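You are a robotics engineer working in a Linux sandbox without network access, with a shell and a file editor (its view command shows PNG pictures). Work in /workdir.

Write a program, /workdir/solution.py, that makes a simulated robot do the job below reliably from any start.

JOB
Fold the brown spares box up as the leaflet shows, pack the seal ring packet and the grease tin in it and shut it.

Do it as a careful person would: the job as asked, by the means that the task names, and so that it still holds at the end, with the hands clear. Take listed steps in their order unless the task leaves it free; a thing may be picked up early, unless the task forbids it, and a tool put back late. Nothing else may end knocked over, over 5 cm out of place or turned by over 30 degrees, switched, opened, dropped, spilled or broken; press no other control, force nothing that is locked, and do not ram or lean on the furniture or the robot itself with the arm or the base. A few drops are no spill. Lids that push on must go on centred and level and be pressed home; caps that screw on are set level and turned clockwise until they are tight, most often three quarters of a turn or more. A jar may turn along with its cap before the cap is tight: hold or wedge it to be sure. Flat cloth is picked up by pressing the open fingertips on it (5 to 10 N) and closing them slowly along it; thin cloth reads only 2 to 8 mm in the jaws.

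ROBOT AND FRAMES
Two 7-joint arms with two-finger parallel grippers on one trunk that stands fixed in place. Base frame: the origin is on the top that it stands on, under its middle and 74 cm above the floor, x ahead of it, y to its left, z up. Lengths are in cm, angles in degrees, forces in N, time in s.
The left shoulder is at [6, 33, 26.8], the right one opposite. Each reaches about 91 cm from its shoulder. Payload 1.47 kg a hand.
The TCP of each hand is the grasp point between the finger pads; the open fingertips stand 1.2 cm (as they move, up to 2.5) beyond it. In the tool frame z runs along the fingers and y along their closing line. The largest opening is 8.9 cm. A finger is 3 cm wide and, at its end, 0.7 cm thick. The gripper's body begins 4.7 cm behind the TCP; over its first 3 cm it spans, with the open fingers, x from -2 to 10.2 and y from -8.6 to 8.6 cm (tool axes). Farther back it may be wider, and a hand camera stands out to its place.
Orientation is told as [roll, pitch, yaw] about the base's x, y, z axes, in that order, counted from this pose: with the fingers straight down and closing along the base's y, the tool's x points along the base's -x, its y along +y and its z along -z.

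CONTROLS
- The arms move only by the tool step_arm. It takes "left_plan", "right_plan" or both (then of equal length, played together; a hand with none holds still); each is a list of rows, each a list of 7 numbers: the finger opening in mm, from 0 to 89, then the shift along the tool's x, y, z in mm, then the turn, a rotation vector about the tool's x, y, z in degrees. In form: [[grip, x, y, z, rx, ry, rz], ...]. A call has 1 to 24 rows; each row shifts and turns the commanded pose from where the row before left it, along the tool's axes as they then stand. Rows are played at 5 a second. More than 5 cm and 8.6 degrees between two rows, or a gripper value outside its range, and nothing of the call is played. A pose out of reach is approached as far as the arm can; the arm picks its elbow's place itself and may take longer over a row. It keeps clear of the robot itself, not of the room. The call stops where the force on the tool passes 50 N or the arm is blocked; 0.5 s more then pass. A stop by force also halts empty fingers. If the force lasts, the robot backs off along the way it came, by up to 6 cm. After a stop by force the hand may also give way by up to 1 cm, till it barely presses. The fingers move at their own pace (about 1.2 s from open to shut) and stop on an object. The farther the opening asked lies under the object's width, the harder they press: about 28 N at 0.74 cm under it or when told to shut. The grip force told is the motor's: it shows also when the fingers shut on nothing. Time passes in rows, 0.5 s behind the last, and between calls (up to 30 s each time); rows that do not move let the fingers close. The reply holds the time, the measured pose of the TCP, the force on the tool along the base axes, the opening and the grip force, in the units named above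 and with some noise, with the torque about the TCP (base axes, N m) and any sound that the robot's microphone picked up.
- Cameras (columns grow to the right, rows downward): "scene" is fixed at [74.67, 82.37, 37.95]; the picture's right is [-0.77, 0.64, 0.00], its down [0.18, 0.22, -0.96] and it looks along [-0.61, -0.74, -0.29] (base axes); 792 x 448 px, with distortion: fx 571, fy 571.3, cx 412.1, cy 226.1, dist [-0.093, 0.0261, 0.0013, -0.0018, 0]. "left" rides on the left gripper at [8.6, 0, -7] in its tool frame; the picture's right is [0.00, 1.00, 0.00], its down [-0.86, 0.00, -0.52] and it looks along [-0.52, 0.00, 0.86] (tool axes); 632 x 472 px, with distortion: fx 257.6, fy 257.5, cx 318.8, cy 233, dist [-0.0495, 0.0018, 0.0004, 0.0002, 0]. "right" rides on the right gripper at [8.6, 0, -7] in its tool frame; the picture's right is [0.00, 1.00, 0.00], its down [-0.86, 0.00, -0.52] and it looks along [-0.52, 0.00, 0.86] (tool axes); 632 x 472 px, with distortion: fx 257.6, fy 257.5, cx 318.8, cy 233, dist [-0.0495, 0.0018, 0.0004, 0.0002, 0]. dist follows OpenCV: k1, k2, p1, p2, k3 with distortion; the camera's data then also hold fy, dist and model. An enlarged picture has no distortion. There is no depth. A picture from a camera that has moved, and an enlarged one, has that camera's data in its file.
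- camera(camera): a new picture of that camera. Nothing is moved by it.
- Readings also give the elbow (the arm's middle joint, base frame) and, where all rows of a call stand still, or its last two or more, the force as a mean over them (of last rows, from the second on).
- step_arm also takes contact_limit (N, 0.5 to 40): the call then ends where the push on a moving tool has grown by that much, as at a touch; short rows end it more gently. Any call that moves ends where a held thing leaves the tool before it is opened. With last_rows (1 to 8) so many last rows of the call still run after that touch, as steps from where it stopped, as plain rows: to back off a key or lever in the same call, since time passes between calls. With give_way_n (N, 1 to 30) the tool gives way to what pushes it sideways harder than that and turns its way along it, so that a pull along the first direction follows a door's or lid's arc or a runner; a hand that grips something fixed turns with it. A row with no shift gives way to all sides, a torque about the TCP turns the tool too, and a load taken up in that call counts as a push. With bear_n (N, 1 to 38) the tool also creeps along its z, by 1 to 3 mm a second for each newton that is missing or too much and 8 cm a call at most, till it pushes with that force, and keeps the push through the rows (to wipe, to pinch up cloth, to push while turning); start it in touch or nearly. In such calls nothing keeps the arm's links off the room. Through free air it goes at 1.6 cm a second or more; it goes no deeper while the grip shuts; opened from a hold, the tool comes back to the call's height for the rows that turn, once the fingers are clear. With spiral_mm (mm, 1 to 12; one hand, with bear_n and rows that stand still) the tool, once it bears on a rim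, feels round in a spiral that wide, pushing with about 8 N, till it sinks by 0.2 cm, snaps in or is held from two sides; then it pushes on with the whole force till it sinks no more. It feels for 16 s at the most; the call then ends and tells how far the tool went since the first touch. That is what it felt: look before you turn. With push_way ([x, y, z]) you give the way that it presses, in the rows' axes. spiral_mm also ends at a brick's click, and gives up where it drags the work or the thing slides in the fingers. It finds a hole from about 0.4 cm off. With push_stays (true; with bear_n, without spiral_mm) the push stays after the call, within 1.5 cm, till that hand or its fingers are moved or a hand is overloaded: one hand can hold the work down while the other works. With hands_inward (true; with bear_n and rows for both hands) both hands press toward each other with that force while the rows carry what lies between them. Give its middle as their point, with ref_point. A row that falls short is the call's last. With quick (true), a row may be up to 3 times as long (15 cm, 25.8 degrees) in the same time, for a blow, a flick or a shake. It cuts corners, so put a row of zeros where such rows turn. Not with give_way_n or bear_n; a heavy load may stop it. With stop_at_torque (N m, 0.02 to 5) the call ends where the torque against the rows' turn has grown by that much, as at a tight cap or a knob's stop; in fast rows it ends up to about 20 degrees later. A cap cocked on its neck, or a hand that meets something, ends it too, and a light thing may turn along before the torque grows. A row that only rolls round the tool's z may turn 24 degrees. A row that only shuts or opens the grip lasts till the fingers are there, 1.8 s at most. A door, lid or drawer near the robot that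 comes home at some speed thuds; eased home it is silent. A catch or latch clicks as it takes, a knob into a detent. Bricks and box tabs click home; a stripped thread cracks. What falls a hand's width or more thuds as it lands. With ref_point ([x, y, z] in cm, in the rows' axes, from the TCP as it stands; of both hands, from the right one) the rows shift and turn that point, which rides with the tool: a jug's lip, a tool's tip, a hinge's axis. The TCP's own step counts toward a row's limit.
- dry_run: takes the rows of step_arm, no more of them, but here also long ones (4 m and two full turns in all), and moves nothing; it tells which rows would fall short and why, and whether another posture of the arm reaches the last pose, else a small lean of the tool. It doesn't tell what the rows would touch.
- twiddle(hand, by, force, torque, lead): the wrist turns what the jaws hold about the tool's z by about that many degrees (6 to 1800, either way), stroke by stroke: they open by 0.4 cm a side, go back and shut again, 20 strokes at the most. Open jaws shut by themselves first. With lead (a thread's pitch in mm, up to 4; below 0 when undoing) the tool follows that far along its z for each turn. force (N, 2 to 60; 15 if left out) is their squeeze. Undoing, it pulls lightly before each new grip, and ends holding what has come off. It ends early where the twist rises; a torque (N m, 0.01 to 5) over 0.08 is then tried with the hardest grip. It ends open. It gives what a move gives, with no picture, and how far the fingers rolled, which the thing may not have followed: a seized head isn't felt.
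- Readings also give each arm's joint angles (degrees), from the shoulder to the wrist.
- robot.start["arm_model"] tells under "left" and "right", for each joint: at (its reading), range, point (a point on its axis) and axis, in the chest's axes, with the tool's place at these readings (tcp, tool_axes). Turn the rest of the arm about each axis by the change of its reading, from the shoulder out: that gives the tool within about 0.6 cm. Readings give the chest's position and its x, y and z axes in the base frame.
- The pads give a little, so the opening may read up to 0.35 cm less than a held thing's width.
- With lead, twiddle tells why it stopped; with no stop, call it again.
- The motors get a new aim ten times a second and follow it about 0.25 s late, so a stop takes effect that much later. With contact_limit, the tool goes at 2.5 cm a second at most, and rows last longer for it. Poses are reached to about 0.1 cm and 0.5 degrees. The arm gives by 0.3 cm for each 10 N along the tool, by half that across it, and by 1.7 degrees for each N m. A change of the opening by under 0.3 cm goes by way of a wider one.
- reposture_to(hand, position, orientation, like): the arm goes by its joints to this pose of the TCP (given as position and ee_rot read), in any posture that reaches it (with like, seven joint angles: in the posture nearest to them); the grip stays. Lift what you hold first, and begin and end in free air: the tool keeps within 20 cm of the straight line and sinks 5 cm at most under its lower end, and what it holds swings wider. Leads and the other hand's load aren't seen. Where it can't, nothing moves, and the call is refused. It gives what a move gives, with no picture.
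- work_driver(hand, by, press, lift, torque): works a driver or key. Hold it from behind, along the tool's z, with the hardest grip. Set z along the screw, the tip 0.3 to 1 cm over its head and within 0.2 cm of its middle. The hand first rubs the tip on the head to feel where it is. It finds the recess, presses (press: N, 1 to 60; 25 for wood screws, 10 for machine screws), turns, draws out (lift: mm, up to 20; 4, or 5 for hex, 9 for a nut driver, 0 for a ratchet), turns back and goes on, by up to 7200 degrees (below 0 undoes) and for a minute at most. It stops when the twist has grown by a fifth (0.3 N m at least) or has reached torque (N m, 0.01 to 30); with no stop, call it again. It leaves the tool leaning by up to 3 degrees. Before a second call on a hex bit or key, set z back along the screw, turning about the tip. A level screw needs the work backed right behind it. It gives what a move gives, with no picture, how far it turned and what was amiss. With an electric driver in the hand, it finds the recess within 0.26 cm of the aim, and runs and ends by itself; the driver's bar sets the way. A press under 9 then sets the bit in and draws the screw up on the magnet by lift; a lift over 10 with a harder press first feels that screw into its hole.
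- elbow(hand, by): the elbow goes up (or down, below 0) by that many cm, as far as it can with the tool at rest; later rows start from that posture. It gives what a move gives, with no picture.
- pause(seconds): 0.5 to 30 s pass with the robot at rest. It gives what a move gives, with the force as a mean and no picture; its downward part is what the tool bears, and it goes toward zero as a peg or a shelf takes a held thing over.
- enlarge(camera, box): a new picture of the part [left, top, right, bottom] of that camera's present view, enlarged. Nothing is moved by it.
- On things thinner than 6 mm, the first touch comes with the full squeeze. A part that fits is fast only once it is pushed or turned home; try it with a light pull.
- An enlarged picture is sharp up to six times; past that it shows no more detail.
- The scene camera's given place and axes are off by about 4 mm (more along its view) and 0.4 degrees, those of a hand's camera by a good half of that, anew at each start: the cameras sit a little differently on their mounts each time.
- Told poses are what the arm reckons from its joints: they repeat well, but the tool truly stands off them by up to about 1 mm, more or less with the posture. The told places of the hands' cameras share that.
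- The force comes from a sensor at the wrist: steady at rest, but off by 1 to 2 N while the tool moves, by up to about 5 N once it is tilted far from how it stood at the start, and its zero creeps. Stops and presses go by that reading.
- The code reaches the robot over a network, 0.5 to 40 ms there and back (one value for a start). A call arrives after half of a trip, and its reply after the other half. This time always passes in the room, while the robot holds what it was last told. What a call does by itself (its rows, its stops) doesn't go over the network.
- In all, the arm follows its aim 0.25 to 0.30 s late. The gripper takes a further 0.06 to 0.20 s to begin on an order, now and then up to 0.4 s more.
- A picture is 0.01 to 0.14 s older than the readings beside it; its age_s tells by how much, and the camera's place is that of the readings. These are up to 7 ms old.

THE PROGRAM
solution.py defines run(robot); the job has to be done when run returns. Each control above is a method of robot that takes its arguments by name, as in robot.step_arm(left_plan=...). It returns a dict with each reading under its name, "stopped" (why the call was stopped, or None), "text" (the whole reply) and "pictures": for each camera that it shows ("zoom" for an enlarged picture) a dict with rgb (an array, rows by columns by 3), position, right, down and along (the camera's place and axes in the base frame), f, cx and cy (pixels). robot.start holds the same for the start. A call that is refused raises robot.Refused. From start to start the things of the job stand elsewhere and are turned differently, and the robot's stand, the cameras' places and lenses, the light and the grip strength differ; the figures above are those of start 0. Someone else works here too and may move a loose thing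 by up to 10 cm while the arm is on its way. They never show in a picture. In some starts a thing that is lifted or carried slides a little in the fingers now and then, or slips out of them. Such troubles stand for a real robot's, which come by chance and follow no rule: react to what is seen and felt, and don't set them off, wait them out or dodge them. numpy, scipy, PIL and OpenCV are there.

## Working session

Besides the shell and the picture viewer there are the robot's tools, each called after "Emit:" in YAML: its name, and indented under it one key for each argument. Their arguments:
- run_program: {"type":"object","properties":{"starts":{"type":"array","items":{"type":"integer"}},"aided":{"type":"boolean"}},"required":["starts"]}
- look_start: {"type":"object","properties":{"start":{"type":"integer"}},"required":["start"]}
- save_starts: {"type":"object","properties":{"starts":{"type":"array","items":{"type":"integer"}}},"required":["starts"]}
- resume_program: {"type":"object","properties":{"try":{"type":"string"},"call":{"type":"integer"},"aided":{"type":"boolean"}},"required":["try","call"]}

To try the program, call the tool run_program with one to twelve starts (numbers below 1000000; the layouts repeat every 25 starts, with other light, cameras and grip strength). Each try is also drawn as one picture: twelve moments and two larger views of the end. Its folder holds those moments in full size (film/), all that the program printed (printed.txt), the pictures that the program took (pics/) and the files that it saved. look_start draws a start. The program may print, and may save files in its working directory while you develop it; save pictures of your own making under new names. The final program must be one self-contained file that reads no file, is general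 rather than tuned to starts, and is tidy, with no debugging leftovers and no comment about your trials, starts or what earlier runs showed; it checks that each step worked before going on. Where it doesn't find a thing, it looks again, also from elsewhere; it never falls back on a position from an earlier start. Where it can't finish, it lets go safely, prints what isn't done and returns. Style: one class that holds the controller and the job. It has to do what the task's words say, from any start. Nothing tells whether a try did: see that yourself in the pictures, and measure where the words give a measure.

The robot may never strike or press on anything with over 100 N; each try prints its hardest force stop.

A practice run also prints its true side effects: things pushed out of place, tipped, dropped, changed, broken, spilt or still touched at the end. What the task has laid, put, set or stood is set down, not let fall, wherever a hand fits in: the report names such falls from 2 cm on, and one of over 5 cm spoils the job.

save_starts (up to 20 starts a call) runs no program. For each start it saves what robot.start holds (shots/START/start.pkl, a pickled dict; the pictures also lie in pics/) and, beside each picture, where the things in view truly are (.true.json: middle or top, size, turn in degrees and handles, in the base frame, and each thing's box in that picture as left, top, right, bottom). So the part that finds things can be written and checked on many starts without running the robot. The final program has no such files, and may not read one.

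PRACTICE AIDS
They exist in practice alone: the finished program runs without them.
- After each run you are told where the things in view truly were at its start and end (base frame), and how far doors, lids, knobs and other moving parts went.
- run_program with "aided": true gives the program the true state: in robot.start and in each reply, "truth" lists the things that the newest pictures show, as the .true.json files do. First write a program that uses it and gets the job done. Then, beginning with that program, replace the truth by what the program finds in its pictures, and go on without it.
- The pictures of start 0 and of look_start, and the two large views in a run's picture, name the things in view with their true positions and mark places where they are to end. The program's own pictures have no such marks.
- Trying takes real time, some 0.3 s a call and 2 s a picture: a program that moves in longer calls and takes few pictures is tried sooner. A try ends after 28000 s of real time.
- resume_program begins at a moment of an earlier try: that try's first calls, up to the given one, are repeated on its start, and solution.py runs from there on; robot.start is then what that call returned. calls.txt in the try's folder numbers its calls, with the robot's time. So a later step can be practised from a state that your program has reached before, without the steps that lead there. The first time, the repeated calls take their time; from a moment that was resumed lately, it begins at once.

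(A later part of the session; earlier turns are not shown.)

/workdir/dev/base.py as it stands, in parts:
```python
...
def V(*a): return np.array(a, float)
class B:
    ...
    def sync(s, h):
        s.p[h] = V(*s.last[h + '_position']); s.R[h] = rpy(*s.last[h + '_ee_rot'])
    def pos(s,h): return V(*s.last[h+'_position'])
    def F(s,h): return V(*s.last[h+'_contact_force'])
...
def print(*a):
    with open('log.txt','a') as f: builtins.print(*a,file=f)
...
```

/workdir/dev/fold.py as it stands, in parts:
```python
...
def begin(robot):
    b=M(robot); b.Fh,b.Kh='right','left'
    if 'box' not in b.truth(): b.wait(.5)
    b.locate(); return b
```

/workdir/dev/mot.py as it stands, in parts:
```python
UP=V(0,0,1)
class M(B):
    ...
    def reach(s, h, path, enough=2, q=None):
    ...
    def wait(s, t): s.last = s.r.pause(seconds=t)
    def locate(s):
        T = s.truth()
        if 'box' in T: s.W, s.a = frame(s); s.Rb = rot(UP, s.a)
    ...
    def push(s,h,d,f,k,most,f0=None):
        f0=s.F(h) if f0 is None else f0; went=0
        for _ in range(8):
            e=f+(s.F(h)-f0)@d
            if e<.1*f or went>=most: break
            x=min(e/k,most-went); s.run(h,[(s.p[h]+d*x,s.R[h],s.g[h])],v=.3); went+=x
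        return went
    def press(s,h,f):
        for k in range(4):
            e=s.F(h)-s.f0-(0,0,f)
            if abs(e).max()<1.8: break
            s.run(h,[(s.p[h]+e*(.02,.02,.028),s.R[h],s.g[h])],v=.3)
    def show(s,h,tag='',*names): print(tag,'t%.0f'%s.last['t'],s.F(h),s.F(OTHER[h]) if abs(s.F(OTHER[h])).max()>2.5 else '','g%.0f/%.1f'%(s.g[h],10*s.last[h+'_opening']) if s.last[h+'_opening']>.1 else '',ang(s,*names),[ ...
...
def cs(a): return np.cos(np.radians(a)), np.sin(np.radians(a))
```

```bash
cd /workdir; cat dev/plan.py dev/mot.py dev/fold.py dev/e5.py; cat dev/vis.py
```

```text
HANDS = ('left', 'right')
OTHER = {'left': 'right', 'right': 'left'}
# Balls that cover the right arm at zero readings, from its foot: (link, x, y, z, radius). The left arm is its mirror image.
LINK_BALLS = np.array([
    (0, 0, 0, 5, 5), (0, 0, 0, 10, 4.8), (0, 0, 0, 15, 4.8), (0, 0, 0, 21, 4.8), (0, 0, 0, 26.8, 5), (0, 0, 5, 26.8, 5),
    (1, 0, 10.5, 26.8, 5.3), (1, 0, 10.5, 33, 4.8), (1, 0, 10, 39, 5), (1, 0, 5, 39, 4.5), (1, 0, 0, 39.5, 5), (1, 0, 0, 46, 4.5),
    (2, 0, 0, 51, 4.5), (2, 5.25, 0, 56, 5), (2, 5.25, -4.5, 56, 4.6),
    (3, 5.25, -9, 56, 5), (3, 1.5, -9, 60.5, 4.6), (3, -2.5, -8.5, 65, 4.8), (3, -2.5, -4, 65, 4.3), (3, -2.5, 0, 66, 4.6), (3, -2.5, 0, 72, 4.2),
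    (4, -2.5, -1, 77, 4), (4, -2.5, -6, 83, 3.3), (4, -2.5, -6, 90.4, 4),
    (5, -2.5, 2, 90.4, 4.5), (5, -6, 3, 90.4, 4.2), (5, -10.1, 0, 89, 4.8), (5, -10.1, 0, 95, 4.3), (5, -10.1, 0, 100, 4.3)])
# Balls that cover a hand, in its tool frame: (x, y, z, radius, share of the opening that adds to y).
HAND_BALLS = np.array([(0, 2.2, -10, 3.6, 0), (0, -2.2, -10, 3.6, 0), (-3.8, 0, -10, 2.8, 0), (9.2, 0, -8, 2.9, 0), (6.5, 0, -12, 2, 0)]
                      + [(0, s * y, z, r, s * k) for s in (-1, 1) for y, z, r, k in ((3.3, -5.5, 2, .4), (0.3, -2, 1.5, .5), (0, .3, 1.2, .5))])
POLE_BALLS = np.array([(0, 0, 2, 4.9), (5.3, 0, 10, 3), (1.5, 0, 9, 3.5), (-3, 0, 10, 3), (-7, 0, 10, 3.5)]
                      + [(0.2 - .268 * z, 0, 11.4 + z, 2.4) for z in range(3, 75, 3)])


def gap(a, ra, b, rb):
    d2 = (a * a).sum(-1)[..., :, None] + (b * b).sum(-1)[..., None, :] - 2 * a @ np.swapaxes(b, -1, -2)
    return (np.sqrt(np.maximum(d2, 0)) - ra[:, None] - rb).min((-1, -2))


class Arm:
    def __init__(s, start, h):
        m = start['arm_model'][h]; s.h = h
        chest, axes = V(*start['chest position']), np.array(start['chest axes'])
        s.at = np.array(m['at']); s.rng = np.array(m['range']); s.pt = np.array(m['point']) @ axes + chest
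        s.ax = np.array(m['axis']) @ axes; s.ax /= np.linalg.norm(s.ax, axis=1)[:, None]
        s.K = np.array([np.cross(np.eye(3), a) for a in s.ax])
        s.tcp = np.array(m['tcp']) @ axes + chest; s.R = (np.array(m['tool_axes']) @ axes).T
        R, t = s.frames(np.zeros((1, 7))); s.link = LINK_BALLS[:, 0].astype(int)
        p = (LINK_BALLS[:, 1:4] + (6, -33, 0)) * (1, 1 if h == 'right' else -1, 1)
        s.ball = np.einsum('bji,bj->bi', R[0, s.link], p - t[0, s.link])
        s.rad = np.r_[LINK_BALLS[:, 4], HAND_BALLS[:, 3]]

    def frames(s, q):
        a = np.radians(q - s.at)[..., None, None]
        J = np.eye(3) + np.sin(a) * s.K + (1 - np.cos(a)) * (s.K @ s.K)
        T = s.pt - np.einsum('njab,jb->nja', J, s.pt)
        for j in range(1, 7):
            T[:, j] = T[:, j - 1] + np.einsum('nab,nb->na', J[:, j - 1], T[:, j]); J[:, j] = J[:, j - 1] @ J[:, j]
        return J, T

    def ik(s, p, R, q, it):
        for k in range(it + 1):
            J, T = s.frames(q)
            p1 = J[:, 6] @ s.tcp + T[:, 6]
            e = np.c_[(p - p1) / 30, Rot.from_matrix(R @ (J[:, 6] @ s.R).transpose(0, 2, 1)).as_rotvec()]
            if k == it: return q, np.linalg.norm(e, axis=1)
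            P = np.einsum('njab,jb->nja', J, s.pt) + T; A = np.einsum('njab,jb->nja', J, s.ax)
            G = np.concatenate([np.cross(A, p1[:, None] - P) / 30, A], 2)
            d = np.degrees(G @ np.linalg.solve(G.transpose(0, 2, 1) @ G + 1e-4 * np.eye(6), e[..., None]))[..., 0]
            q = np.clip(q + d / np.maximum(1, abs(d).max(1, keepdims=True) / 25), *s.rng.T)

    def balls(s, q, g):
        J, T = s.frames(q)
        hand = HAND_BALLS[:, :3] + np.outer(HAND_BALLS[:, 4] * g / 10, (0, 1, 0))
        link = np.r_[s.link, [6] * len(hand)]
        return np.einsum('nkab,kb->nka', J[:, link], np.r_[s.ball, hand @ s.R.T + s.tcp]) + T[:, link]

    def clearance(s, q, g, obstacles, blocks=(), floor=None):
        c = s.balls(q, g)
        room = (c[:, :, 0] - s.rad).min(1) + 27
        for planes in blocks: room = np.minimum(room, ((c[:, 5:] @ planes[:, :3].T - planes[:, 3]).max(2) - s.rad[5:]).min(1))
        low = (c[:, 5:-4, 2] - s.rad[5:-4]).min(1) + 1 if floor is None else (c[:, 5:, 2] - s.rad[5:]).min(1) - floor
        return np.stack([gap(c[:, 5:], s.rad[5:], obstacles[:, :3], obstacles[:, 3]),
                         np.minimum(gap(c[:, 22:29], s.rad[22:29], c[:, :12], s.rad[:12]) - 2, gap(c[:, 29:], s.rad[29:], c[:, :12], s.rad[:12])),
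                         low, room, np.minimum(q - s.rng[:, 0], s.rng[:, 1] - (0, 0, 0, 8, 0, 0, 0) - q).min(1) / 4 - .5])

    def postures(s, p, R, n=80):
        q, e = s.ik(p, R, np.random.default_rng(0).uniform(*(s.rng.T * .8), (n, 7)), 30)
        return q[e < 1e-3]
UP=V(0,0,1)
class M(B):
    def __init__(s, robot):
        B.__init__(s, robot)
        st = robot.start if 'arm_model' in robot.start else START
        s.arm = {h: Arm(st, h) for h in HANDS}; s.room = np.zeros((0, 4)); s.f0=V(0,0,0); s.blocks=[]; s.floor=5; s.holder=next((h for h in HANDS if s.F(h)[2]>8),None)
    def q(s, h): return V(*s.last[h + '_joint angles'])[None]
    def obstacles(s, h):
        o = OTHER[h]; a = s.arm[o]
        return np.r_[POLE_BALLS, s.room, np.c_[a.balls(s.q(o), s.g[o])[0], a.rad]]
    def dense(s, path, v=3, w=10):
        out = [path[0]]
        for x in path[1:]: out += s.line(None, *x, v, w, start=out[-1])
        return out
    def roll(s, h, q, path, alone=False):
        a, worst, s.track = s.arm[h], np.full((6,len(q)), 9.), []
        ob = np.r_[POLE_BALLS, s.room] if alone else s.obstacles(h)
        for p, R, g in s.dense(path):
            q1, e = a.ik(p, R, q, 3)
            worst = np.minimum(worst, np.r_[a.clearance(q1, g, ob, s.blocks), [np.minimum(6 - e * 2000, 8 - abs(q1 - q).max(1) / 4)]]); q = q1; s.track.append(q)
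        return q, worst
    def here(s,h): return (s.p[h], s.R[h], s.g[h])
    def tool(s,h,q):
        a=s.arm[h]; J,T=a.frames(q); return J[:,6]@a.tcp+T[:,6], J[:,6]@a.R
    def legs(s,h,q0,q1,n=16):
        q0,q1=np.broadcast_arrays(q0,q1); k=np.linspace(0,1,n)[:,None]
        q=(q0[:,None]*(1-k)+q1[:,None]*k).reshape(-1,7)
        c=s.arm[h].clearance(q,s.g[h],s.obstacles(h),s.blocks,s.floor).min(0).reshape(-1,n)
        p=s.tool(h,q)[0].reshape(-1,n,3); off=np.linalg.norm(p-p[:,:1]*(1-k)-p[:,-1:]*k,axis=2).max(1)
        sink=np.minimum(p[:,0,2],p[:,-1,2])-p[:,:,2].min(1)
        return np.where((off<17)&(sink<4),c[:,1:-1].min(1),-9)
    def route(s,h,goal):
        q0=s.q(h); a=s.arm[h]; ob=s.obstacles(h); rng=np.random.default_rng(1)
        need=min(2,a.clearance(np.r_[q0,goal],s.g[h],ob,s.blocks,s.floor).min()-.3)
        if s.legs(h,q0,goal,30)[0]>need: return [goal]
        for spread in (20,35,50,70):
            k=rng.uniform(0,1,(400,1)); via=q0*(1-k)+goal*k+rng.normal(0,spread,(400,7))
            via=via[a.clearance(via,s.g[h],ob,s.blocks,s.floor).min(0)>3][:90]
            if not len(via): continue
            A,Z=via[s.legs(h,q0,via)>need],via[s.legs(h,via,goal)>need]
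            ways=sorted(((x[None],y[None]) for x in A for y in Z),key=lambda w: abs(w[0]-q0).max()+abs(w[1]-w[0]).max()+abs(goal-w[1]).max()+60*(w[0]!=w[1]).any())
            for x,y in ways[:150]:
                if (x==y).all(): return [x,goal]
                if s.legs(h,x,y,24)[0]>need: return [x,y,goal]
    def rise(s,h):
        s.sync(h); s.run(h,[s.hover(s.here(h))])
    def hover(s,pose):
        p,R,g=pose; low=((HAND_BALLS[:,:3]+np.outer(HAND_BALLS[:,4]*g/10,(0,1,0)))@R[2]-HAND_BALLS[:,3]).min()+p[2]
        return up(pose,max(0,s.floor+3.5-low))
    def reach(s, h, path, enough=2, q=None):
        a = s.arm[h]; s.sync(h); top=s.hover(path[0]); path=[top]+path
        direct = [s.here(h), s.hover(s.here(h)), top]
        q1, c0 = s.roll(h, s.q(h), direct)
        if q is None:
            c0=np.minimum(c0,s.roll(h,q1,path)[1])
            if c0.min() < enough:
                qs = a.postures(*top[:2], 120); c = s.roll(h, qs, path)[1]
                k = (np.minimum(c.min(0), 3) - abs(qs - s.q(h)).sum(1) / 900).argmax()
                if c[:,k].min() < 1.5: print(' reach', h, 'direct %.1f'%c0.min(), 'best', c[:,k])
                if c[:,k].min() > c0.min() + .3: q = qs[k:k+1]
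        elif abs(q1-q).max()<8 and c0.min()>1: q=None
        if q is None: return s.run(h, direct)
        s.rise(h); s.go(h,g=top[2])
        for x in s.route(h,q):
            p,R=s.tool(h,x); s.repo(h,p[0],R[0],x[0])
        if abs(s.q(h)-q).max()>9: print(' posture off', s.q(h)[0]-q[0])
    def duo(s, jobs, holds, keep=None):
        """jobs: [(hand, path, tag)], holds: hand -> [pose]"""
        cache={}; best=(-99,)
        for n,(h,path,tag) in enumerate(jobs):
            o=OTHER[h]; a,c=s.arm[h],s.arm[o]
            if o not in cache:
                L=[]
                for pose in holds(o):
                    top=s.hover(pose); q=c.postures(*top[:2],40); q1,w=s.roll(o,q,[top,pose],True); w=w.min(0)-1
                    L+=[(pose,q[k:k+1],q1[k],w[k],0) for k in range(len(q)) if w[k]>0]
                if keep==o: L.append((None,None,s.q(o)[0],3,1))
                cache[o]=L,c.balls(np.array([x[2] for x in L]),0),np.array([x[3] for x in L]),np.array([x[4]-abs(x[2]-s.q(o)).sum()/1500 for x in L])
            L,hb,hw,bonus=cache[o]
            top=s.hover(path[0]); q=a.postures(*top[:2],60)
            if not len(q): continue
            w=s.roll(h,q,[top]+path,True)[1].min(0); track=np.array(s.track)
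            for k in np.argsort(-w)[:14]:
                if min(w[k],2.5)+bonus.max()<best[0]: break
                t=track[np.linspace(0,len(track)-1,6).astype(int),k]
                m=np.minimum(np.minimum(gap(hb[:,12:],c.rad[12:],a.balls(t,path[0][2])[:,12:].reshape(-1,3),np.tile(a.rad[12:],6)),hw),min(w[k],2.5))
                sc=m+bonus-abs(q[k]-s.q(h)).sum()/1500-.02*n; j=sc.argmax()
                if sc[j]>best[0]: best=(sc[j],m[j],h,path,tag,q[k:k+1],L[j][0],L[j][1])
        return best[1:]
    def team(s,jobs,holds,f):
        t=time.time(); m,h,path,tag,q,pose,qh=s.duo(jobs,holds,s.holder); o=OTHER[h]
        print('team %.1f'%m,h,tag,pose and (pose[0],-pose[1][:,2]),'%.0fs'%(time.time()-t))
        if pose is not None:
            if s.holder: s.rise(s.holder)
            s.away(h); s.hold(o,pose,f,qh)
        s.reach(h,path,q=q); s.press(o,f); return h,tag
    def run(s, h, path, v=4.5, w=8, **kw):
        rows=s.dense([s.here(h)] + path, v, w)[1:]
        g=s.g[h]
        for k,r in enumerate(rows):
            if abs(r[2]-g)>3.1: g=r[2]
            rows[k]=(r[0],r[1],g)
        ok=s.play({h: rows}, **kw)
        if not ok and 'held thing' in s.last['stopped']:
            k=int(np.argmin([np.linalg.norm(r[0]-s.p[h]) for r in rows])); return s.run(h,rows[k:],v,w,**kw)
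        if 'short' in s.last['text']: print(' SHORT',[l[-75:] for l in s.last['text'].split('\n') if 'short' in l]); s.sync(h)
        return ok
    def away(s,h):
        s.rise(h); m=1 if h=='left' else -1
        if s.holder==h: s.holder=None
        a=s.arm[h]; q=np.concatenate([a.postures(V(28,36*m,36),rpy(0,0,y),40) for y in (0,90,180,270)])
        q=q[a.clearance(q,s.g[h],s.obstacles(h),s.blocks).min(0)>3]; q=q[[abs(q-s.q(h)).sum(1).argmin()]]
        for x in s.route(h,q):
            p,R=s.tool(h,x); s.repo(h,p[0],R[0],x[0])
    def wait(s, t): s.last = s.r.pause(seconds=t)
    def locate(s):
        T = s.truth()
        if 'box' in T: s.W, s.a = frame(s); s.Rb = rot(UP, s.a)
    def P(s, u, v, z, yaw, tu=0, tv=0, g=0, pt=(0, 0, 0)):
        """tool pose: fingertip point pt at (u,v,z); camera toward yaw (box frame); top leaning tu toward +u, tv toward +v"""
        R = s.Rb @ rot([0, 1, 0], tu) @ rot([-1, 0, 0], tv) @ rpy(0, 0, yaw + 180)
        return s.W(u, v, z) - R @ (V(*pt) + (0, 0, tip(g))), R, g
    def touch(s,h,d,f=2,v=.15):
        s.play({h:s.line(h,s.p[h]+d,v=v)},contact_limit=f); return bool(s.last['stopped'])
    def best(s,h,make,opts):
        sc=[]
        for o in opts:
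            path=make(*o); qs=s.arm[h].postures(*path[0][:2],60); sc.append(min(2.5,s.roll(h,qs,path)[1].min(0).max()) if len(qs) else -9)
            if sc[-1]>=2.5: break
        k=int(np.argmax(sc)); print(' opt',opts[k],np.round(sc,1)); s.reach(h,make(*opts[k])); return opts[k]
    def hold(s, h, pose, f, q=None):
        s.holder=h; s.reach(h, [pose], q=q); s.run(h, [up(pose, 1.3)]); s.f0=s.F(h); s.touch(h,V(0,0,-2)); s.press(h,f)
    def push(s,h,d,f,k,most,f0=None):
        f0=s.F(h) if f0 is None else f0; went=0
        for _ in range(8):
            e=f+(s.F(h)-f0)@d
            if e<.1*f or went>=most: break
            x=min(e/k,most-went); s.run(h,[(s.p[h]+d*x,s.R[h],s.g[h])],v=.3); went+=x
        return went
    def press(s,h,f):
        for k in range(4):
            e=s.F(h)-s.f0-(0,0,f)
            if abs(e).max()<1.8: break
            s.run(h,[(s.p[h]+e*(.02,.02,.028),s.R[h],s.g[h])],v=.3)
    def show(s,h,tag='',*names): print(tag,'t%.0f'%s.last['t'],s.F(h),s.F(OTHER[h]) if abs(s.F(OTHER[h])).max()>2.5 else '','g%.0f/%.1f'%(s.g[h],10*s.last[h+'_opening']) if s.last[h+'_opening']>.1 else '',ang(s,*names),[l for l in s.last['text'].split('\n') if 'click' in l or 'sound' in l or 'heard' in l] or '')
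def tip(g): return float(np.sqrt(30.25-(g/20-.8935)**2)-3.004)
def up(x, d): return (x[0] + (0, 0, d), x[1], x[2])
def cs(a): return np.cos(np.radians(a)), np.sin(np.radians(a))
def holds(b):
    def f(h):
        e=-1 if h==b.Fh else 1; far=1 if b.Fh=='right' else -1
        return [b.P(far*u,e*v,.3,yaw,tu=far*tu,tv=e*tv) for u,v,tu,tv in b.spots for yaw in (e*90,90-far*90)]
    return f
def pry(b,h,P,L,inward):
    b.run(h,[P(L+.6,.6)]*3); f0=b.F(h); z=.6-b.push(h,-UP,4.5,18,1,f0)
    x=b.push(h,inward,8.5,17,2,f0); e=L+.6-x; b.run(h,[P(e-.1,z+1.1)],v=.25); b.show(h,'pry %.2f %.2f'%(z,x))
    b.run(h,[P(e+1.2,1.15)]*2+[P(e+1.2,.2)]*2+[P(e+.3,.2)]); e+=.3-b.push(h,inward,6.5,17,.8,f0)
    return e+.44-L
def side(b,s,over=150):
    u0=9.15; v=yaw=0
    def P(u,z): return b.P(s*(u0+u),v,z,yaw,pt=(-1.5*s*(1 if yaw==0 else -1),0,0))
    def A(th):
        c,n=cs(th); r=np.interp(th,[90,150],[4.3,4]); o=np.interp(th,[10,40,90,130,150],[.42,.4,0,0,.3])
        return P(5.2*c-o,max(.2,5.2*n-.7)) if th<=90 else P(r*c-o*n,.15+r*n+o*c)
    def make(*o):
        nonlocal v,yaw; v,yaw=o; return [P(5.8,0),A(90),A(over)]
    b.locate(); b.spots=[(0,2,0,10),(0,3,15,10),(0,3,25,0),(0,3,0,20)]
    h,o=b.team([(h,make(*o),o) for h in (b.Kh,b.Fh) for o in [(v,y) for v in (4,-4,7,-7) for y in (0,180)]],holds(b),17); b.locate(); make(*o)
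    u0+=pry(b,h,P,5.21,b.Rb@V(-s,0,0)); cur=10
    for o in (40,over): b.run(h,[A(t) for t in np.linspace(cur,o,int((o-cur)/7)+2)[1:]]); cur=o; b.show(h,'over%d'%o)
    b.wait(5); b.show(h,'held')
    b.run(h,[A(t) for t in np.linspace(cur,70,8)]+[up(A(70),5)]); b.show(h,'done')
def ear(b,s,e,over=140):
    def make(yaw):
        def E(th):
            c,n=cs(th); r=4.3; a,d=np.abs(cs(s*e*th-yaw)); o=1.5*a+1.0*d; z=1.6
            return b.P(s*(9.25-r*n+o*c),e*(9.3+r*c+o*n),z,yaw,tu=s*np.interp(th,[0,60,150],[6,5,0]))
        return [E(t) for t in np.linspace(-28,over,13)]
    b.locate(); b.spots=[(0,5,0,10),(2,5,15,10),(2,0,25,0),(-2,5,0,0)]
    h,o=b.team([(h,make(y)[::3],y) for h in (b.Kh,b.Fh) for y in range(0,360,45)],holds(b),14); b.locate()
    arc=make(o); b.run(h,arc[:1])
    for k in (1,7): b.run(h,arc[k:k+6]); b.show(h,'ear')
    b.wait(3); b.run(h,arc[:5:-1]+[up(arc[6],7)]); b.show(h,'done')
def begin(robot):
    b=M(robot); b.Fh,b.Kh='right','left'
    if 'box' not in b.truth(): b.wait(.5)
    b.locate(); return b
def run(robot):
    b=begin(robot)
    side(b,1); side(b,-1)
    for s,e in ((-1,1),(1,1),(1,-1),(-1,-1)): ear(b,s,e)
import cv2,numpy as np,json,glob,sys
def load(f):
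    c=json.load(open(f[:-4]+'.json')); c={k:(np.array(v) if isinstance(v,list) else v) for k,v in c.items()}; c['rgb']=cv2.imread(f)[:,:,::-1].copy(); return c
def proj(c,P):
    d=np.asarray(P,float)-c['position']; z=d@c['along']; x=d@c['right']/z; y=d@c['down']/z
    if c.get('dist') is not None:
        k1,k2,p1,p2,k3=c['dist']; r2=x*x+y*y; k=1+k1*r2+k2*r2*r2
        x,y=x*k+2*p1*x*y+p2*(r2+2*x*x), y*k+p1*(r2+2*y*y)+2*p2*x*y
        z=np.where(r2>4,-1,z)
    return np.stack([x*c['f']+c['cx'],y*c.get('fy',c['f'])+c['cy']],-1),z
def ortho(c,x0,x1,y0,y1,s,z=0.3):
    X,Y=np.meshgrid(np.arange(x0,x1,1/s),np.arange(y0,y1,1/s),indexing='ij')
    uv,d=proj(c,np.stack([X,Y,X*0+z],-1)); uv[d<=0]=-10
    return cv2.remap(c['rgb'],uv[...,0].astype('f'),uv[...,1].astype('f'),cv2.INTER_CUBIC)
def mont(files,out,cols=3,w=632):
    ims=[]
    for f in files:
        a=cv2.imread(f) if isinstance(f,str) else f
        h=int(w*472/632); k=min(w/a.shape[1],h/a.shape[0]); a=cv2.resize(a,None,fx=k,fy=k,interpolation=cv2.INTER_AREA)
        if isinstance(f,str): cv2.putText(a,f.split('/')[-1][:-4],(3,14),0,0.5,(0,255,255),1)
        ims.append(a)
    H=max(a.shape[0] for a in ims); W=max(a.shape[1] for a in ims)
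    ims=[cv2.copyMakeBorder(a,0,H-a.shape[0],0,W-a.shape[1],0) for a in ims]
    while len(ims)%cols: ims.append(ims[0]*0)
    cv2.imwrite(out,np.vstack([np.hstack(ims[i:i+cols]) for i in range(0,len(ims),cols)]))
if __name__=='__main__':
    mont(sys.argv[3:],'/tmp/a.png',int(sys.argv[1]),int(sys.argv[2]))
```

View /workdir/start0/pics/000_scene.png

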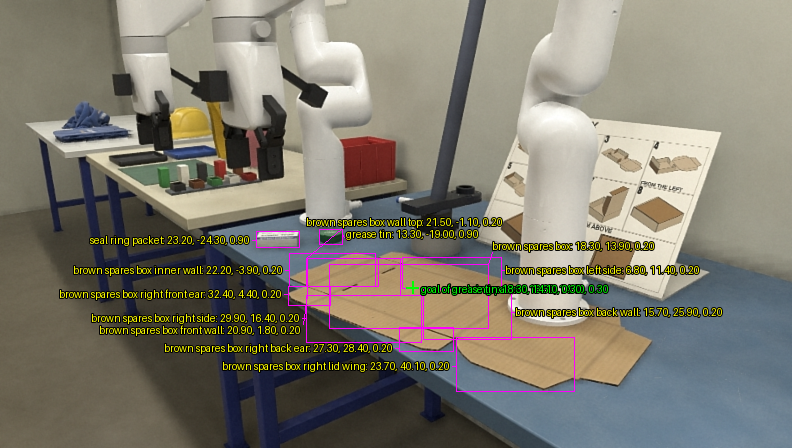

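```bash
cd /workdir; bash dev/l; ls runs/027_start10 runs/027_start10/film pics | head -60; cat runs/027_start10/calls.txt | head -40 | cut -c1-200; ls /tmp/*.png
```

```text
team 2.5 left (4, 180) (array([23.75,  3.67,  2.58]), array([ 0.  , -0.34,  0.94])) 1s
pry -0.40 1.21 t33 [ 8.2  2.3 -2.6] [-2.6 -2.  19. ]  RS=12 [23.5, 7.5, 0.2] 1.0 t0 
over40 t37 [-0.1  0.3 -0.3] [-3.3 -1.8 18.9]   [23.4, 7.6, 0.2] 2.0 t0 
over150 t41 [-0.1  0.2  0. ] [-3.2 -1.6 18.5]   [23.4, 7.6, 0.2] 2.0 t0 
held t47 [0.2 0.2 0. ] [-3.4 -1.5 18.5]   [23.4, 7.6, 0.2] 2.0 t0 
done t49 [ 0.   0.2 -0.2] [-3.1 -1.3 18.2]   [23.4, 7.6, 0.2] 2.0 t0 
team 1.4 right (7, 180) (array([24.34, 10.63,  2.5 ]), array([0.42, 0.01, 0.91])) 1s
pics:

runs/027_start10:
calls.txt
film
film.png
log.txt
pics
printed.txt
solution.py

runs/027_start10/film:
00_0s.png
01_7s.png
02_14s.png
03_25s.png
04_30s.png
05_36s.png
06_41s.png
07_47s.png
08_52s.png
09_64s.png
10_71s.png
11_71s.png
1 2.0 s step_arm
2 4.0 s reposture_to
3 4.8 s step_arm
4 6.8 s step_arm
5 8.5 s reposture_to
6 10.1 s reposture_to
7 11.0 s step_arm
8 13.6 s step_arm
9 14.6 s step_arm
10 15.3 s step_arm
11 16.1 s step_arm
12 16.9 s step_arm
13 17.7 s step_arm
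14 19.6 s step_arm
15 21.6 s reposture_to
16 22.4 s step_arm
17 23.1 s step_arm
18 24.5 s step_arm
19 25.3 s step_arm
20 26.0 s step_arm
21 26.8 s step_arm
22 27.6 s step_arm
23 28.6 s step_arm
24 29.5 s step_arm
25 30.3 s step_arm
26 31.1 s step_arm
27 31.8 s step_arm
28 33.4 s step_arm
29 35.0 s step_arm
30 35.7 s step_arm
31 37.3 s step_arm
32 41.1 s step_arm
33 46.6 s pause
34 49.2 s step_arm
35 51.0 s step_arm
36 51.7 s step_arm
37 54.1 s reposture_to
38 54.9 s step_arm
39 55.6 s step_arm
40 58.5 s reposture_to
/tmp/a.png
/tmp/b.png
/tmp/m0.png
/tmp/m1.png
```

```bash
cd /workdir; cat > dev/e6.py <<'E'
def run(robot):
    b=begin(robot); h='left'; s=1; v=4; yaw=180; u0=9.15
    b.show(h,'start','RS'); print(b.pos(h), b.holder)
    def P(u,z): return b.P(s*(u0+u),v,z,yaw,pt=(-1.5*s*(1 if yaw==0 else -1),0,0))
    # rows are relative to the commanded pose
    def rel(d,n=1):
        b.run(h,[(b.p[h]+b.Rb@V(*d),b.R[h],0)],v=np.linalg.norm(d)/n+1e-6)
    rel((1.5,0,0),4); b.show(h,'back','RS'); b.sync(h)
    b.wait(1); b.show(h,'w','RS'); b.wait(3); b.show(h,'w','RS')
    b.run(h,[P(6.2,.2)]); b.show(h,'down','RS')
    for u in (5.4,5.1,4.9,4.7,4.55): b.run(h,[P(u,.2)]); b.show(h,'in%.1f'%u,'RS')
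    for u,z in ((4.5,.5),(4.4,1),(4.2,1.5),(3.9,2),(3.5,2.5)): b.run(h,[P(u,z)],v=.25); b.show(h,'up%.1f'%z,'RS')
E
bash dev/mk dev/fold.py dev/e6.py
```

```text
(no output)
```

Emit:
resume_program:
  try: "027_start10"
  call: 28
  aided: true

```text
start 10: the program ran to its end; ended at 50 s after 14 calls; force stops 0; side effects: spares is still touched; picture: runs/028_start10/film.png
truly, at the start (base frame, cm): brown spares box middle [23.7, 7.5, 0.2], turned 1.0 degrees; seal ring packet middle [24.5, -26.1, 0.9], turned 120.0 degrees; brown spares box inside top [23.7, 7.7, 0.3], turned 1.0 degrees; grease tin middle [11.6, -23.1, 0.9], turned -118.0 degrees; brown spares box right side middle [35.6, 7.7, 0.2], turned to 0.0 degrees (shut 90.0, open 0.0); brown spares box right front ear middle [35.7, -4.6, 0.2], turned to -0.0 degrees (shut 90.0, open 0.0); brown spares box right back ear middle [35.4, 19.9, 0.2], turned to 0.0 degrees (shut 90.0, open 0.0); brown spares box front wall middle [23.9, -4.8, 0.2], turned to -0.0 degrees (shut 90.0, open 0.0); brown spares box back wall middle [23.6, 19.9, 0.2], turned to -0.0 degrees (shut 90.0, open 0.0); brown spares box wall top middle [23.9, -7.8, 0.2], turned to -0.0 degrees (shut 90.0, open 0.0); brown spares box inner wall middle [24.0, -10.7, 0.2], turned to -0.0 degrees (shut 90.0, open 0.0); brown spares box right lid wing middle [34.2, 32.1, 0.2], turned to 0.0 degrees (shut 90.0, open 0.0); brown spares box lid middle [23.5, 31.7, 0.2], turned to 0.0 degrees (shut 90.0, open 0.0); brown spares box left side middle [11.9, 7.4, 0.2], turned to 0.0 degrees (shut 90.0, open 0.0); brown spares box left front ear middle [12.1, -4.9, 0.2], turned to -0.0 degrees (shut 90.0, open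 0.0); brown spares box left back ear middle [11.8, 19.6, 0.2], turned to 0.0 degrees (shut 90.0, open 0.0)
truly, at the end (base frame, cm): brown spares box middle [23.3, 7.5, 0.2], turned 2.0 degrees; brown spares box inside top [23.3, 7.7, 0.3], turned 2.0 degrees; grease tin middle [11.6, -23.1, 0.9], turned -118.0 degrees; brown spares box right side middle [35.1, 7.9, 0.2], turned to 0.0 degrees (shut 90.0, open 0.0); brown spares box front wall middle [23.7, -4.8, 0.2], turned to 0.0 degrees (shut 90.0, open 0.0); brown spares box right back ear middle [34.7, 20.2, 0.2], turned to 0.0 degrees (shut 90.0, open 0.0); brown spares box wall top middle [23.8, -7.8, 0.2], turned to -0.0 degrees (shut 90.0, open 0.0); brown spares box left side middle [11.5, 7.2, 0.2], turned to 0.0 degrees (shut 90.0, open 0.0); brown spares box inner wall middle [23.9, -10.7, 0.2], turned to -0.0 degrees (shut 90.0, open 0.0); brown spares box left front ear middle [11.9, -5.1, 0.2], turned to 0.0 degrees (shut 90.0, open 0.0); brown spares box right front ear middle [35.5, -4.3, 0.2], turned to 0.0 degrees (shut 90.0, open 0.0); brown spares box back wall middle [22.9, 19.9, 0.2], turned to 0.0 degrees (shut 90.0, open 0.0); brown spares box left back ear middle [11.1, 19.4, 0.2], turned to 0.0 degrees (shut 90.0, open 0.0); brown spares box right lid wing middle [33.3, 32.4, 0.2], turned to 0.0 degrees (shut 90.0, open 0.0); brown spares box lid middle [22.5, 31.7, 0.2], turned to -0.0 degrees (shut 90.0, open 0.0); brown spares box left lid wing middle [11.8, 31.7, 0.2], turned to 0.0 degrees (shut 90.0, open 0.0)
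truly, parts that move: brown spares box right side turns from 90 (shut) to 0 (open) degrees: 0 at the start, 0 to 12.3 on the way, 0 at the end; brown spares box right front ear turns from 90 (shut) to 0 (open) degrees: -0 at the start, -0 to -0 on the way, 0 at the end; brown spares box right back ear turns from 90 (shut) to 0 (open) degrees: 0 at the start, 0 to 0 on the way, 0 at the end; brown spares box front wall turns from 90 (shut) to 0 (open) degrees: -0 at the start, -0 to -0 on the way, 0 at the end; brown spares box back wall turns from 90 (shut) to 0 (open) degrees: -0 at the start, -0 to -0 on the way, 0 at the end; brown spares box wall top turns from 90 (shut) to 0 (open) degrees: -0 at the start, -0 to -0 on the way, -0 at the end; brown spares box inner wall turns from 90 (shut) to 0 (open) degrees: -0 at the start, -0 to -0 on the way, -0 at the end; brown spares box right lid wing turns from 90 (shut) to 0 (open) degrees: 0 at the start, 0 to 0 on the way, 0 at the end
```

```bash
cd /workdir; bash dev/l
```

```text
start t33 [ 8.2  2.3 -2.6] [-2.6 -2.  19. ]  RS=12 [23.5, 7.5, 0.2] 1.0 t0 
[39.24 11.82  3.16] right
back t35 [-0.2  0.2 -0.1] [-2.5 -1.8 19.1]  RS=0 [23.5, 7.5, 0.2] 1.0 t0 
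w t36 [-0.2  0.  -0.2] [-2.6 -1.7 18.9]  RS=0 [23.5, 7.5, 0.2] 1.0 t0 
w t40 [-0.3  0.1 -0.1] [-2.6 -1.9 18.8]  RS=0 [23.5, 7.6, 0.2] 1.0 t0 
down t41 [0.  0.1 0.1] [-2.8 -2.  18.9]  RS=0 [23.5, 7.6, 0.2] 1.0 t0 
in5.4 t41 [-0.2  0.2 -0.2] [-2.9 -1.8 18.9]  RS=0 [23.5, 7.6, 0.2] 1.0 t0 
in5.1 t42 [ 2.4  0.8 -0.1] [-2.6 -1.8 18.8]  RS=0 [23.5, 7.6, 0.2] 1.0 t0 
in4.9 t43 [ 6.7  1.4 -0.1] [-2.6 -1.7 18.6]  RS=2 [23.5, 7.6, 0.2] 1.0 t0 
in4.7 t44 [8.9 1.9 0. ] [-3.  -1.7 18.6]  RS=2 [23.5, 7.6, 0.2] 1.0 t0 
in4.5 t44 [ 9.6  3.  -0.2] [-3.5 -2.3 19. ]  RS=2 [23.4, 7.5, 0.2] 1.0 t0 
up0.5 t45 [10.1  3.4 -1.1] [-3.7 -2.4 19.2]  RS=5 [23.4, 7.5, 0.2] 2.0 t0 
up1.0 t47 [10.2  3.3 -1.8] [-4.1 -2.4 19.2]  RS=10 [23.3, 7.5, 0.2] 2.0 t0 
up1.5 t48 [-0.1  0.   0.2] [-4.6 -2.3 19.1]  RS=0 [23.3, 7.5, 0.2] 2.0 t0 
up2.0 t49 [ 0.2  0.3 -0.1] [-4.6 -2.2 19. ]  RS=0 [23.3, 7.5, 0.2] 2.0 t0 
up2.5 t50 [ 0.1  0.  -0.1] [-4.5 -2.  18.9]  RS=0 [23.3, 7.5, 0.2] 2.0 t0 
```

```bash
cd /workdir; cat > dev/e6.py <<'E'
def run(robot):
    b=begin(robot); h='left'; s=1; v=0; yaw=180; u0=9.15
    def P(u,z): return b.P(s*(u0+u),v,z,yaw,pt=(-1.5*s*(1 if yaw==0 else -1),0,0))
    def rel(d,n=1):
        b.run(h,[(b.p[h]+b.Rb@V(*d),b.R[h],0)],v=np.linalg.norm(d)/n+1e-6)
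    rel((1.5,0,0),4); b.sync(h)
    b.press('right',32); b.show(h,'pressed')
    inward=b.Rb@V(-s,0,0); L=5.21
    b.run(h,[P(L+.6,.6)]*3); f0=b.F(h); z=.6-b.push(h,-UP,4.5,18,1,f0)
    x=b.push(h,inward,17,17,2.5,f0); e=L+.6-x; b.show(h,'pushed %.2f %.2f'%(z,e))
    for th in (5,10,15,20,25,30,40,50,60,75,90,110,130):
        c,n=cs(th); b.run(h,[P(e*c,.15+e*n)],v=.25); b.show(h,'th%d'%th,'RS')
        if abs(b.F(h)).max()<1: break
E
bash dev/mk dev/fold.py dev/e6.py
```

```text
(no output)
```

Emit:
resume_program:
  try: "027_start10"
  call: 28
  aided: true

```text
start 10: the program ran to its end; ended at 50 s after 16 calls; force stops 1, the hardest at 50 N; side effects: spares is still touched; picture: runs/029_start10/film.png
truly, at the start (base frame, cm): brown spares box middle [23.7, 7.5, 0.2], turned 1.0 degrees; seal ring packet middle [24.5, -26.1, 0.9], turned 120.0 degrees; brown spares box inside top [23.7, 7.7, 0.3], turned 1.0 degrees; grease tin middle [11.6, -23.1, 0.9], turned -118.0 degrees; brown spares box right side middle [35.6, 7.7, 0.2], turned to 0.0 degrees (shut 90.0, open 0.0); brown spares box right front ear middle [35.7, -4.6, 0.2], turned to -0.0 degrees (shut 90.0, open 0.0); brown spares box right back ear middle [35.4, 19.9, 0.2], turned to 0.0 degrees (shut 90.0, open 0.0); brown spares box front wall middle [23.9, -4.8, 0.2], turned to -0.0 degrees (shut 90.0, open 0.0); brown spares box back wall middle [23.6, 19.9, 0.2], turned to -0.0 degrees (shut 90.0, open 0.0); brown spares box wall top middle [23.9, -7.8, 0.2], turned to -0.0 degrees (shut 90.0, open 0.0); brown spares box inner wall middle [24.0, -10.7, 0.2], turned to -0.0 degrees (shut 90.0, open 0.0); brown spares box right lid wing middle [34.2,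 32.1, 0.2], turned to 0.0 degrees (shut 90.0, open 0.0); brown spares box lid middle [23.5, 31.7, 0.2], turned to 0.0 degrees (shut 90.0, open 0.0); brown spares box left side middle [11.9, 7.4, 0.2], turned to 0.0 degrees (shut 90.0, open 0.0); brown spares box left front ear middle [12.1, -4.9, 0.2], turned to -0.0 degrees (shut 90.0, open 0.0); brown spares box left back ear middle [11.8, 19.6, 0.2], turned to 0.0 degrees (shut 90.0, open 0.0)
truly, at the end (base frame, cm): brown spares box middle [21.6, 7.7, 0.2], turned 1.0 degrees; brown spares box inside top [21.6, 7.8, 0.3], turned 1.0 degrees; grease tin middle [11.6, -23.1, 0.9], turned -118.0 degrees; brown spares box right side middle [33.5, 7.9, 0.2], turned to 1.1 degrees (shut 90.0, open 0.0); brown spares box front wall middle [21.9, -4.7, 0.2], turned to 0.0 degrees (shut 90.0, open 0.0); brown spares box wall top middle [22.0, -7.7, 0.2], turned to -0.0 degrees (shut 90.0, open 0.0); brown spares box right front ear middle [33.7, -4.3, 0.2], turned to 0.0 degrees (shut 90.0, open 0.0); brown spares box right back ear middle [33.2, 20.2, 0.2], turned to 0.0 degrees (shut 90.0, open 0.0); brown spares box left side middle [9.8, 7.4, 0.2], turned to 0.1 degrees (shut 90.0, open 0.0); brown spares box inner wall middle [22.0, -10.6, 0.2], turned to -0.0 degrees (shut 90.0, open 0.0); brown spares box left front ear middle [10.1, -4.9, 0.2], turned to 0.0 degrees (shut 90.0, open 0.0); brown spares box back wall middle [21.4, 20.0, 0.2], turned to 0.0 degrees (shut 90.0, open 0.0); brown spares box left back ear middle [9.6, 19.6, 0.2], turned to 0.1 degrees (shut 90.0, open 0.0); brown spares box right lid wing middle [31.9, 32.4, 0.2], turned to 0.0 degrees (shut 90.0, open 0.0); brown spares box lid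 middle [21.1, 31.8, 0.2], turned to -0.0 degrees (shut 90.0, open 0.0); brown spares box left lid wing middle [10.3, 31.9, 0.2], turned to 0.0 degrees (shut 90.0, open 0.0)
truly, parts that move: brown spares box right side turns from 90 (shut) to 0 (open) degrees: 0 at the start, 0 to 12.3 on the way, 1.1 at the end; brown spares box right front ear turns from 90 (shut) to 0 (open) degrees: -0 at the start, -0 to -0 on the way, 0 at the end; brown spares box right back ear turns from 90 (shut) to 0 (open) degrees: 0 at the start, 0 to 0 on the way, 0 at the end; brown spares box front wall turns from 90 (shut) to 0 (open) degrees: -0 at the start, -0 to 0.1 on the way, 0 at the end; brown spares box back wall turns from 90 (shut) to 0 (open) degrees: -0 at the start, -0 to -0 on the way, 0 at the end; brown spares box wall top turns from 90 (shut) to 0 (open) degrees: -0 at the start, -0 to -0 on the way, -0 at the end; brown spares box inner wall turns from 90 (shut) to 0 (open) degrees: -0 at the start, -0 to -0 on the way, -0 at the end; brown spares box right lid wing turns from 90 (shut) to 0 (open) degrees: 0 at the start, 0 to 0 on the way, 0 at the end
```

```bash
cd /workdir; bash dev/l
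```

```text
pressed t38 [0.  0.2 0. ] [-1.5 -1.9 31.1]   [23.5, 7.6, 0.2] 1.0 t0 
STOP stopped in row 3 (right hand): the force on the tool passed its limit at 50
pushed -0.40 3.31 t47 [3.6 1.  0. ] [-1.6 -1.6  4.7]   [22.7, 7.6, 0.2] 2.0 t0 
th5 t49 [ 3.8  2.1 -0.6] [-2.4 -1.6  5.2]  RS=2 [21.7, 7.6, 0.2] 1.0 t0 
th10 t50 [-0.1  0.2 -0.1] [-2.  -1.4  5.1]  RS=1 [21.6, 7.7, 0.2] 1.0 t0 
```

```bash
cd /workdir; tail -28 runs/026_start16/solution.py; cat runs/026_start16/log.txt | cut -c1-140 | tail -32
```

```text
        for _ in range(8):
            e=f+(s.F(h)-f0)@d
            if e<.1*f or went>=most: break
            x=min(e/k,most-went); s.run(h,[(s.p[h]+d*x,s.R[h],s.g[h])],v=.3); went+=x
        return went
    def press(s,h,f):
        for k in range(4):
            e=s.F(h)-s.f0-(0,0,f)
            if abs(e).max()<1.8: break
            s.run(h,[(s.p[h]+e*(.02,.02,.028),s.R[h],s.g[h])],v=.3)
    def show(s,h,tag='',*names): print(tag,'t%.0f'%s.last['t'],s.F(h),s.F(OTHER[h]) if abs(s.F(OTHER[h])).max()>2.5 else '','g%.0f/%.1f'%(s.g[h],10*s.last[h+'_opening']) if s.last[h+'_opening']>.1 else '',ang(s,*names),[l for l in s.last['text'].split('\n') if 'click' in l or 'sound' in l or 'heard' in l] or '')
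def tip(g): return float(np.sqrt(30.25-(g/20-.8935)**2)-3.004)
def up(x, d): return (x[0] + (0, 0, d), x[1], x[2])
def cs(a): return np.cos(np.radians(a)), np.sin(np.radians(a))
def run(robot):
    b=M(robot); b.locate(); F,h='left','right'
    b.run(F,[(V(32,25,34),b.R[F],0)]); b.run(h,[up(b.here(h),5),(V(30,-25,36),b.R[h],0)])
    b.hold(F,b.P(0,-5,.3,-90,tv=-8),17)
    s=-1; v=0
    T=[(f,t,0,0,180,fz) for fz in (2,6) for f,t in ((5,0),(7,0),(7,2),(7,-3))]+[(5,0,15,0,180,2),(7,0,15,0,180,2),(5,5,0,0,180,2),(5,0,0,50,180,2)]+[(f,4,tv,70,90,2) for tv in (30,42) for f in (5,7)]
    for f,t,tv,g,yaw,fz in T:
        def P(u,z): return b.P(s*(9.15+u),v,z,yaw,tu=s*t,tv=tv,g=g,pt=(-1.5,0,0) if yaw==180 else (1.5,-3.5,0))
        b.locate(); b.reach(h,[P(5.9,3),P(5.9,0)],1)
        b.run(h,[P(6.1,1.5),P(6.1,.7)]+[P(6.1,.7)]*2); f0=b.F(h); z=.7-b.push(h,-UP,fz,fz/.12,1.2); b.press(F,17)
        b.run(h,[P(5.6,z)]*3); f1=b.F(h)-f0
        x=b.push(h,b.Rb@V(-s,0,0),f+.35*f1[2],17,2,f0); a=b.F(h)-f0
        b.run(h,[(b.p[h]+b.Rb@V(-s*.1,0,1.0),b.R[h],g)],v=.2); print(f,t,tv,g,fz,'z%.2f x%.2f'%(z,x),a[::2],(b.F(h)-f0)[::2],ang(b)[:19])
        b.run(h,[P(6,2.5),P(4.2,2.5),P(4.2,.2),P(4.2,1.5)],v=1.5)
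 posture off [-5.61  2.24  3.23  0.4   3.29 -1.36 -3.58]
5 0 0 0 2 z0.06 x0.49 [ 4.9 -1.3] [ 1.4 -1.2]  [20.1, -8.2, 0.2] 
7 0 0 0 2 z0.15 x0.86 [ 6.8 -0.3] [ 6.8 -1.8] LS=10 [19.9, -8.2, 
7 2 0 0 2 z0.14 x0.58 [ 7.3 -1.3] [ 1.1 -1.2]  [19.9, -8.1, 0.2] 
7 -3 0 0 2 z-0.07 x0.74 [7.8 0.4] [ 6.9 -2.2] LS=9 [19.7, -8.1, 0
5 0 0 0 6 z-0.12 x0.63 [7.  2.1] [ 7.2 -2. ] LS=9 [19.6, -8.1, 0
7 0 0 0 6 z-0.14 x0.81 [8.3 0.8] [ 8.1 -2.2] LS=9 [19.5, -8.1, 0
7 2 0 0 6 z-0.07 x0.82 [7.9 1.4] [ 7.7 -2.6] LS=9 [19.3, -8.1, 0
7 -3 0 0 6 z-0.19 x0.93 [7.9 0.9] [ 8.2 -2.3] LS=9 [19.0, -8.0, 0
5 0 15 0 2 z-0.00 x0.65 [6.3 0.8] [ 5.6 -1.6] LS=7 [18.9, -8.0, 0
7 0 15 0 2 z0.09 x0.87 [7.7 0.3] [ 7.9 -2. ] LS=10 [18.7, -7.9, 
5 5 0 0 2 z0.11 x0.71 [6.5 0.5] [0.3 0.1]  [18.6, -7.9, 0.2] 
5 0 0 50 2 z-0.03 x0.67 [7.2 0.3] [ 7.7 -2.3] LS=10 [18.5, -7.9, 
5 4 30 70 2 z-0.08 x0.77 [6.9 0.1] [ 6.5 -2.1] LS=9 [18.4, -7.9, 0
7 4 30 70 2 z-0.17 x0.89 [7.3 0.2] [ 7.1 -2.3] LS=9 [18.3, -7.9, 0
 reach right direct 0.49849723730165474 best [4.07 1.26 0.5  8.61 0.77 5.53]
5 4 42 70 2 z-0.07 x0.84 [ 6.4 -0.3] [ 7.  -2.7] LS=10 [18.2, -7.9, 
 reach right direct 0.4914559501935969 best [4.04 0.89 0.5  8.32 0.58 5.45]
7 4 42 70 2 z-0.08 x0.88 [7.6 0.7] [ 7.6 -2.1] LS=10 [18.1, -7.8, 
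```

```bash
cd /workdir; cat > dev/e6.py <<'E'
def run(robot):
    b=begin(robot); h='left'; s=1; v=0; yaw=90; u0=9.15; g=80
    def rel(d,n=1):
        b.run(h,[(b.p[h]+b.Rb@V(*d),b.R[h],b.g[h])],v=np.linalg.norm(d)/n+1e-6)
    rel((1.5,0,0),4); b.sync(h)
    inward=b.Rb@V(-s,0,0); L=5.21
    for tv,tu,N in ((0,2.3,9),(20,3,9),(32,3,9),(45,4,9)):
        ys=np.sign(b.P(0,0,0,yaw)[1][:,1]@-inward)
        def P(u,z): return b.P(s*(u0+u),v,z,yaw,tu=s*tu,tv=tv,g=g,pt=(1.5,ys*g/20,0))
        b.locate(); b.reach(h,[P(L+.8,2),P(L,0)],1)
        b.run(h,[P(L+.6,.6)]*3); f0=b.F(h); z=.6-b.push(h,-UP,3,18,1,f0); b.press('right',19)
        x=b.push(h,inward,N+1,17,2,f0); e=L+.6-x; b.show(h,'lean %d pushed %.2f %.2f'%(tv,z,e))
        for th in (5,10,15,20,25,30,40,50,60,75):
            c,n=cs(th); b.run(h,[P(e*c,z+.3+e*n)],v=.25); b.show(h,'th%d'%th,'RS')
            if abs(b.F(h)-f0).max()<1: break
        else: return
        b.run(h,[P(L+1,3)])
E
bash dev/mk dev/fold.py dev/e6.py
```

```text
(no output)
```

Emit:
resume_program:
  try: "027_start10"
  call: 28
  aided: true

```text
start 10: the program ran to its end; ended at 64 s after 23 calls; force stops 0; side effects: spares is still touched; picture: runs/030_start10/film.png
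truly, at the start (base frame, cm): brown spares box middle [23.7, 7.5, 0.2], turned 1.0 degrees; seal ring packet middle [24.5, -26.1, 0.9], turned 120.0 degrees; brown spares box inside top [23.7, 7.7, 0.3], turned 1.0 degrees; grease tin middle [11.6, -23.1, 0.9], turned -118.0 degrees; brown spares box right side middle [35.6, 7.7, 0.2], turned to 0.0 degrees (shut 90.0, open 0.0); brown spares box right front ear middle [35.7, -4.6, 0.2], turned to -0.0 degrees (shut 90.0, open 0.0); brown spares box right back ear middle [35.4, 19.9, 0.2], turned to 0.0 degrees (shut 90.0, open 0.0); brown spares box front wall middle [23.9, -4.8, 0.2], turned to -0.0 degrees (shut 90.0, open 0.0); brown spares box back wall middle [23.6, 19.9, 0.2], turned to -0.0 degrees (shut 90.0, open 0.0); brown spares box wall top middle [23.9, -7.8, 0.2], turned to -0.0 degrees (shut 90.0, open 0.0); brown spares box inner wall middle [24.0, -10.7, 0.2], turned to -0.0 degrees (shut 90.0, open 0.0); brown spares box right lid wing middle [34.2, 32.1, 0.2], turned to 0.0 degrees (shut 90.0, open 0.0); brown spares box lid middle [23.5, 31.7, 0.2], turned to 0.0 degrees (shut 90.0, open 0.0); brown spares box left side middle [11.9, 7.4, 0.2], turned to 0.0 degrees (shut 90.0, open 0.0); brown spares box left front ear middle [12.1, -4.9, 0.2], turned to -0.0 degrees (shut 90.0, open 0.0); brown spares box left back ear middle [11.8, 19.6, 0.2], turned to 0.0 degrees (shut 90.0, open 0.0)
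truly, at the end (base frame, cm): brown spares box middle [23.1, 7.4, 0.2], turned 1.0 degrees; seal ring packet middle [24.5, -26.1, 0.9], turned 120.0 degrees; brown spares box inside top [23.1, 7.5, 0.3], turned 1.0 degrees; grease tin middle [11.6, -23.1, 0.9], turned -118.0 degrees; brown spares box right side middle [34.9, 7.6, 0.2], turned to 0.1 degrees (shut 90.0, open 0.0); brown spares box front wall middle [23.4, -5.0, 0.2], turned to 0.0 degrees (shut 90.0, open 0.0); brown spares box wall top middle [23.4, -7.9, 0.2], turned to -0.0 degrees (shut 90.0, open 0.0); brown spares box left side middle [11.3, 7.1, 0.2], turned to 0.0 degrees (shut 90.0, open 0.0); brown spares box right front ear middle [35.2, -4.6, 0.2], turned to 0.0 degrees (shut 90.0, open 0.0); brown spares box left front ear middle [11.6, -5.2, 0.2], turned to 0.0 degrees (shut 90.0, open 0.0); brown spares box inner wall middle [23.5, -10.9, 0.2], turned to -0.0 degrees (shut 90.0, open 0.0); brown spares box right back ear middle [34.6, 19.9, 0.2], turned to 0.0 degrees (shut 90.0, open 0.0); brown spares box back wall middle [22.8, 19.7, 0.2], turned to 0.0 degrees (shut 90.0, open 0.0); brown spares box left back ear middle [11.0, 19.3, 0.2], turned to 0.0 degrees (shut 90.0, open 0.0); brown spares box right lid wing middle [33.3, 32.1, 0.2], turned to 0.0 degrees (shut 90.0, open 0.0); brown spares box lid middle [22.5, 31.5, 0.2], turned to -0.0 degrees (shut 90.0, open 0.0)
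truly, parts that move: brown spares box right side turns from 90 (shut) to 0 (open) degrees: 0 at the start, 0 to 12.3 on the way, 0.1 at the end; brown spares box right front ear turns from 90 (shut) to 0 (open) degrees: -0 at the start, -0 to -0 on the way, 0 at the end; brown spares box right back ear turns from 90 (shut) to 0 (open) degrees: 0 at the start, 0 to 0 on the way, 0 at the end; brown spares box front wall turns from 90 (shut) to 0 (open) degrees: -0 at the start, -0 to -0 on the way, 0 at the end; brown spares box back wall turns from 90 (shut) to 0 (open) degrees: -0 at the start, -0 to -0 on the way, 0 at the end; brown spares box wall top turns from 90 (shut) to 0 (open) degrees: -0 at the start, -0 to -0 on the way, -0 at the end; brown spares box inner wall turns from 90 (shut) to 0 (open) degrees: -0 at the start, -0 to -0 on the way, -0 at the end; brown spares box right lid wing turns from 90 (shut) to 0 (open) degrees: 0 at the start, 0 to 0 on the way, 0 at the end
```

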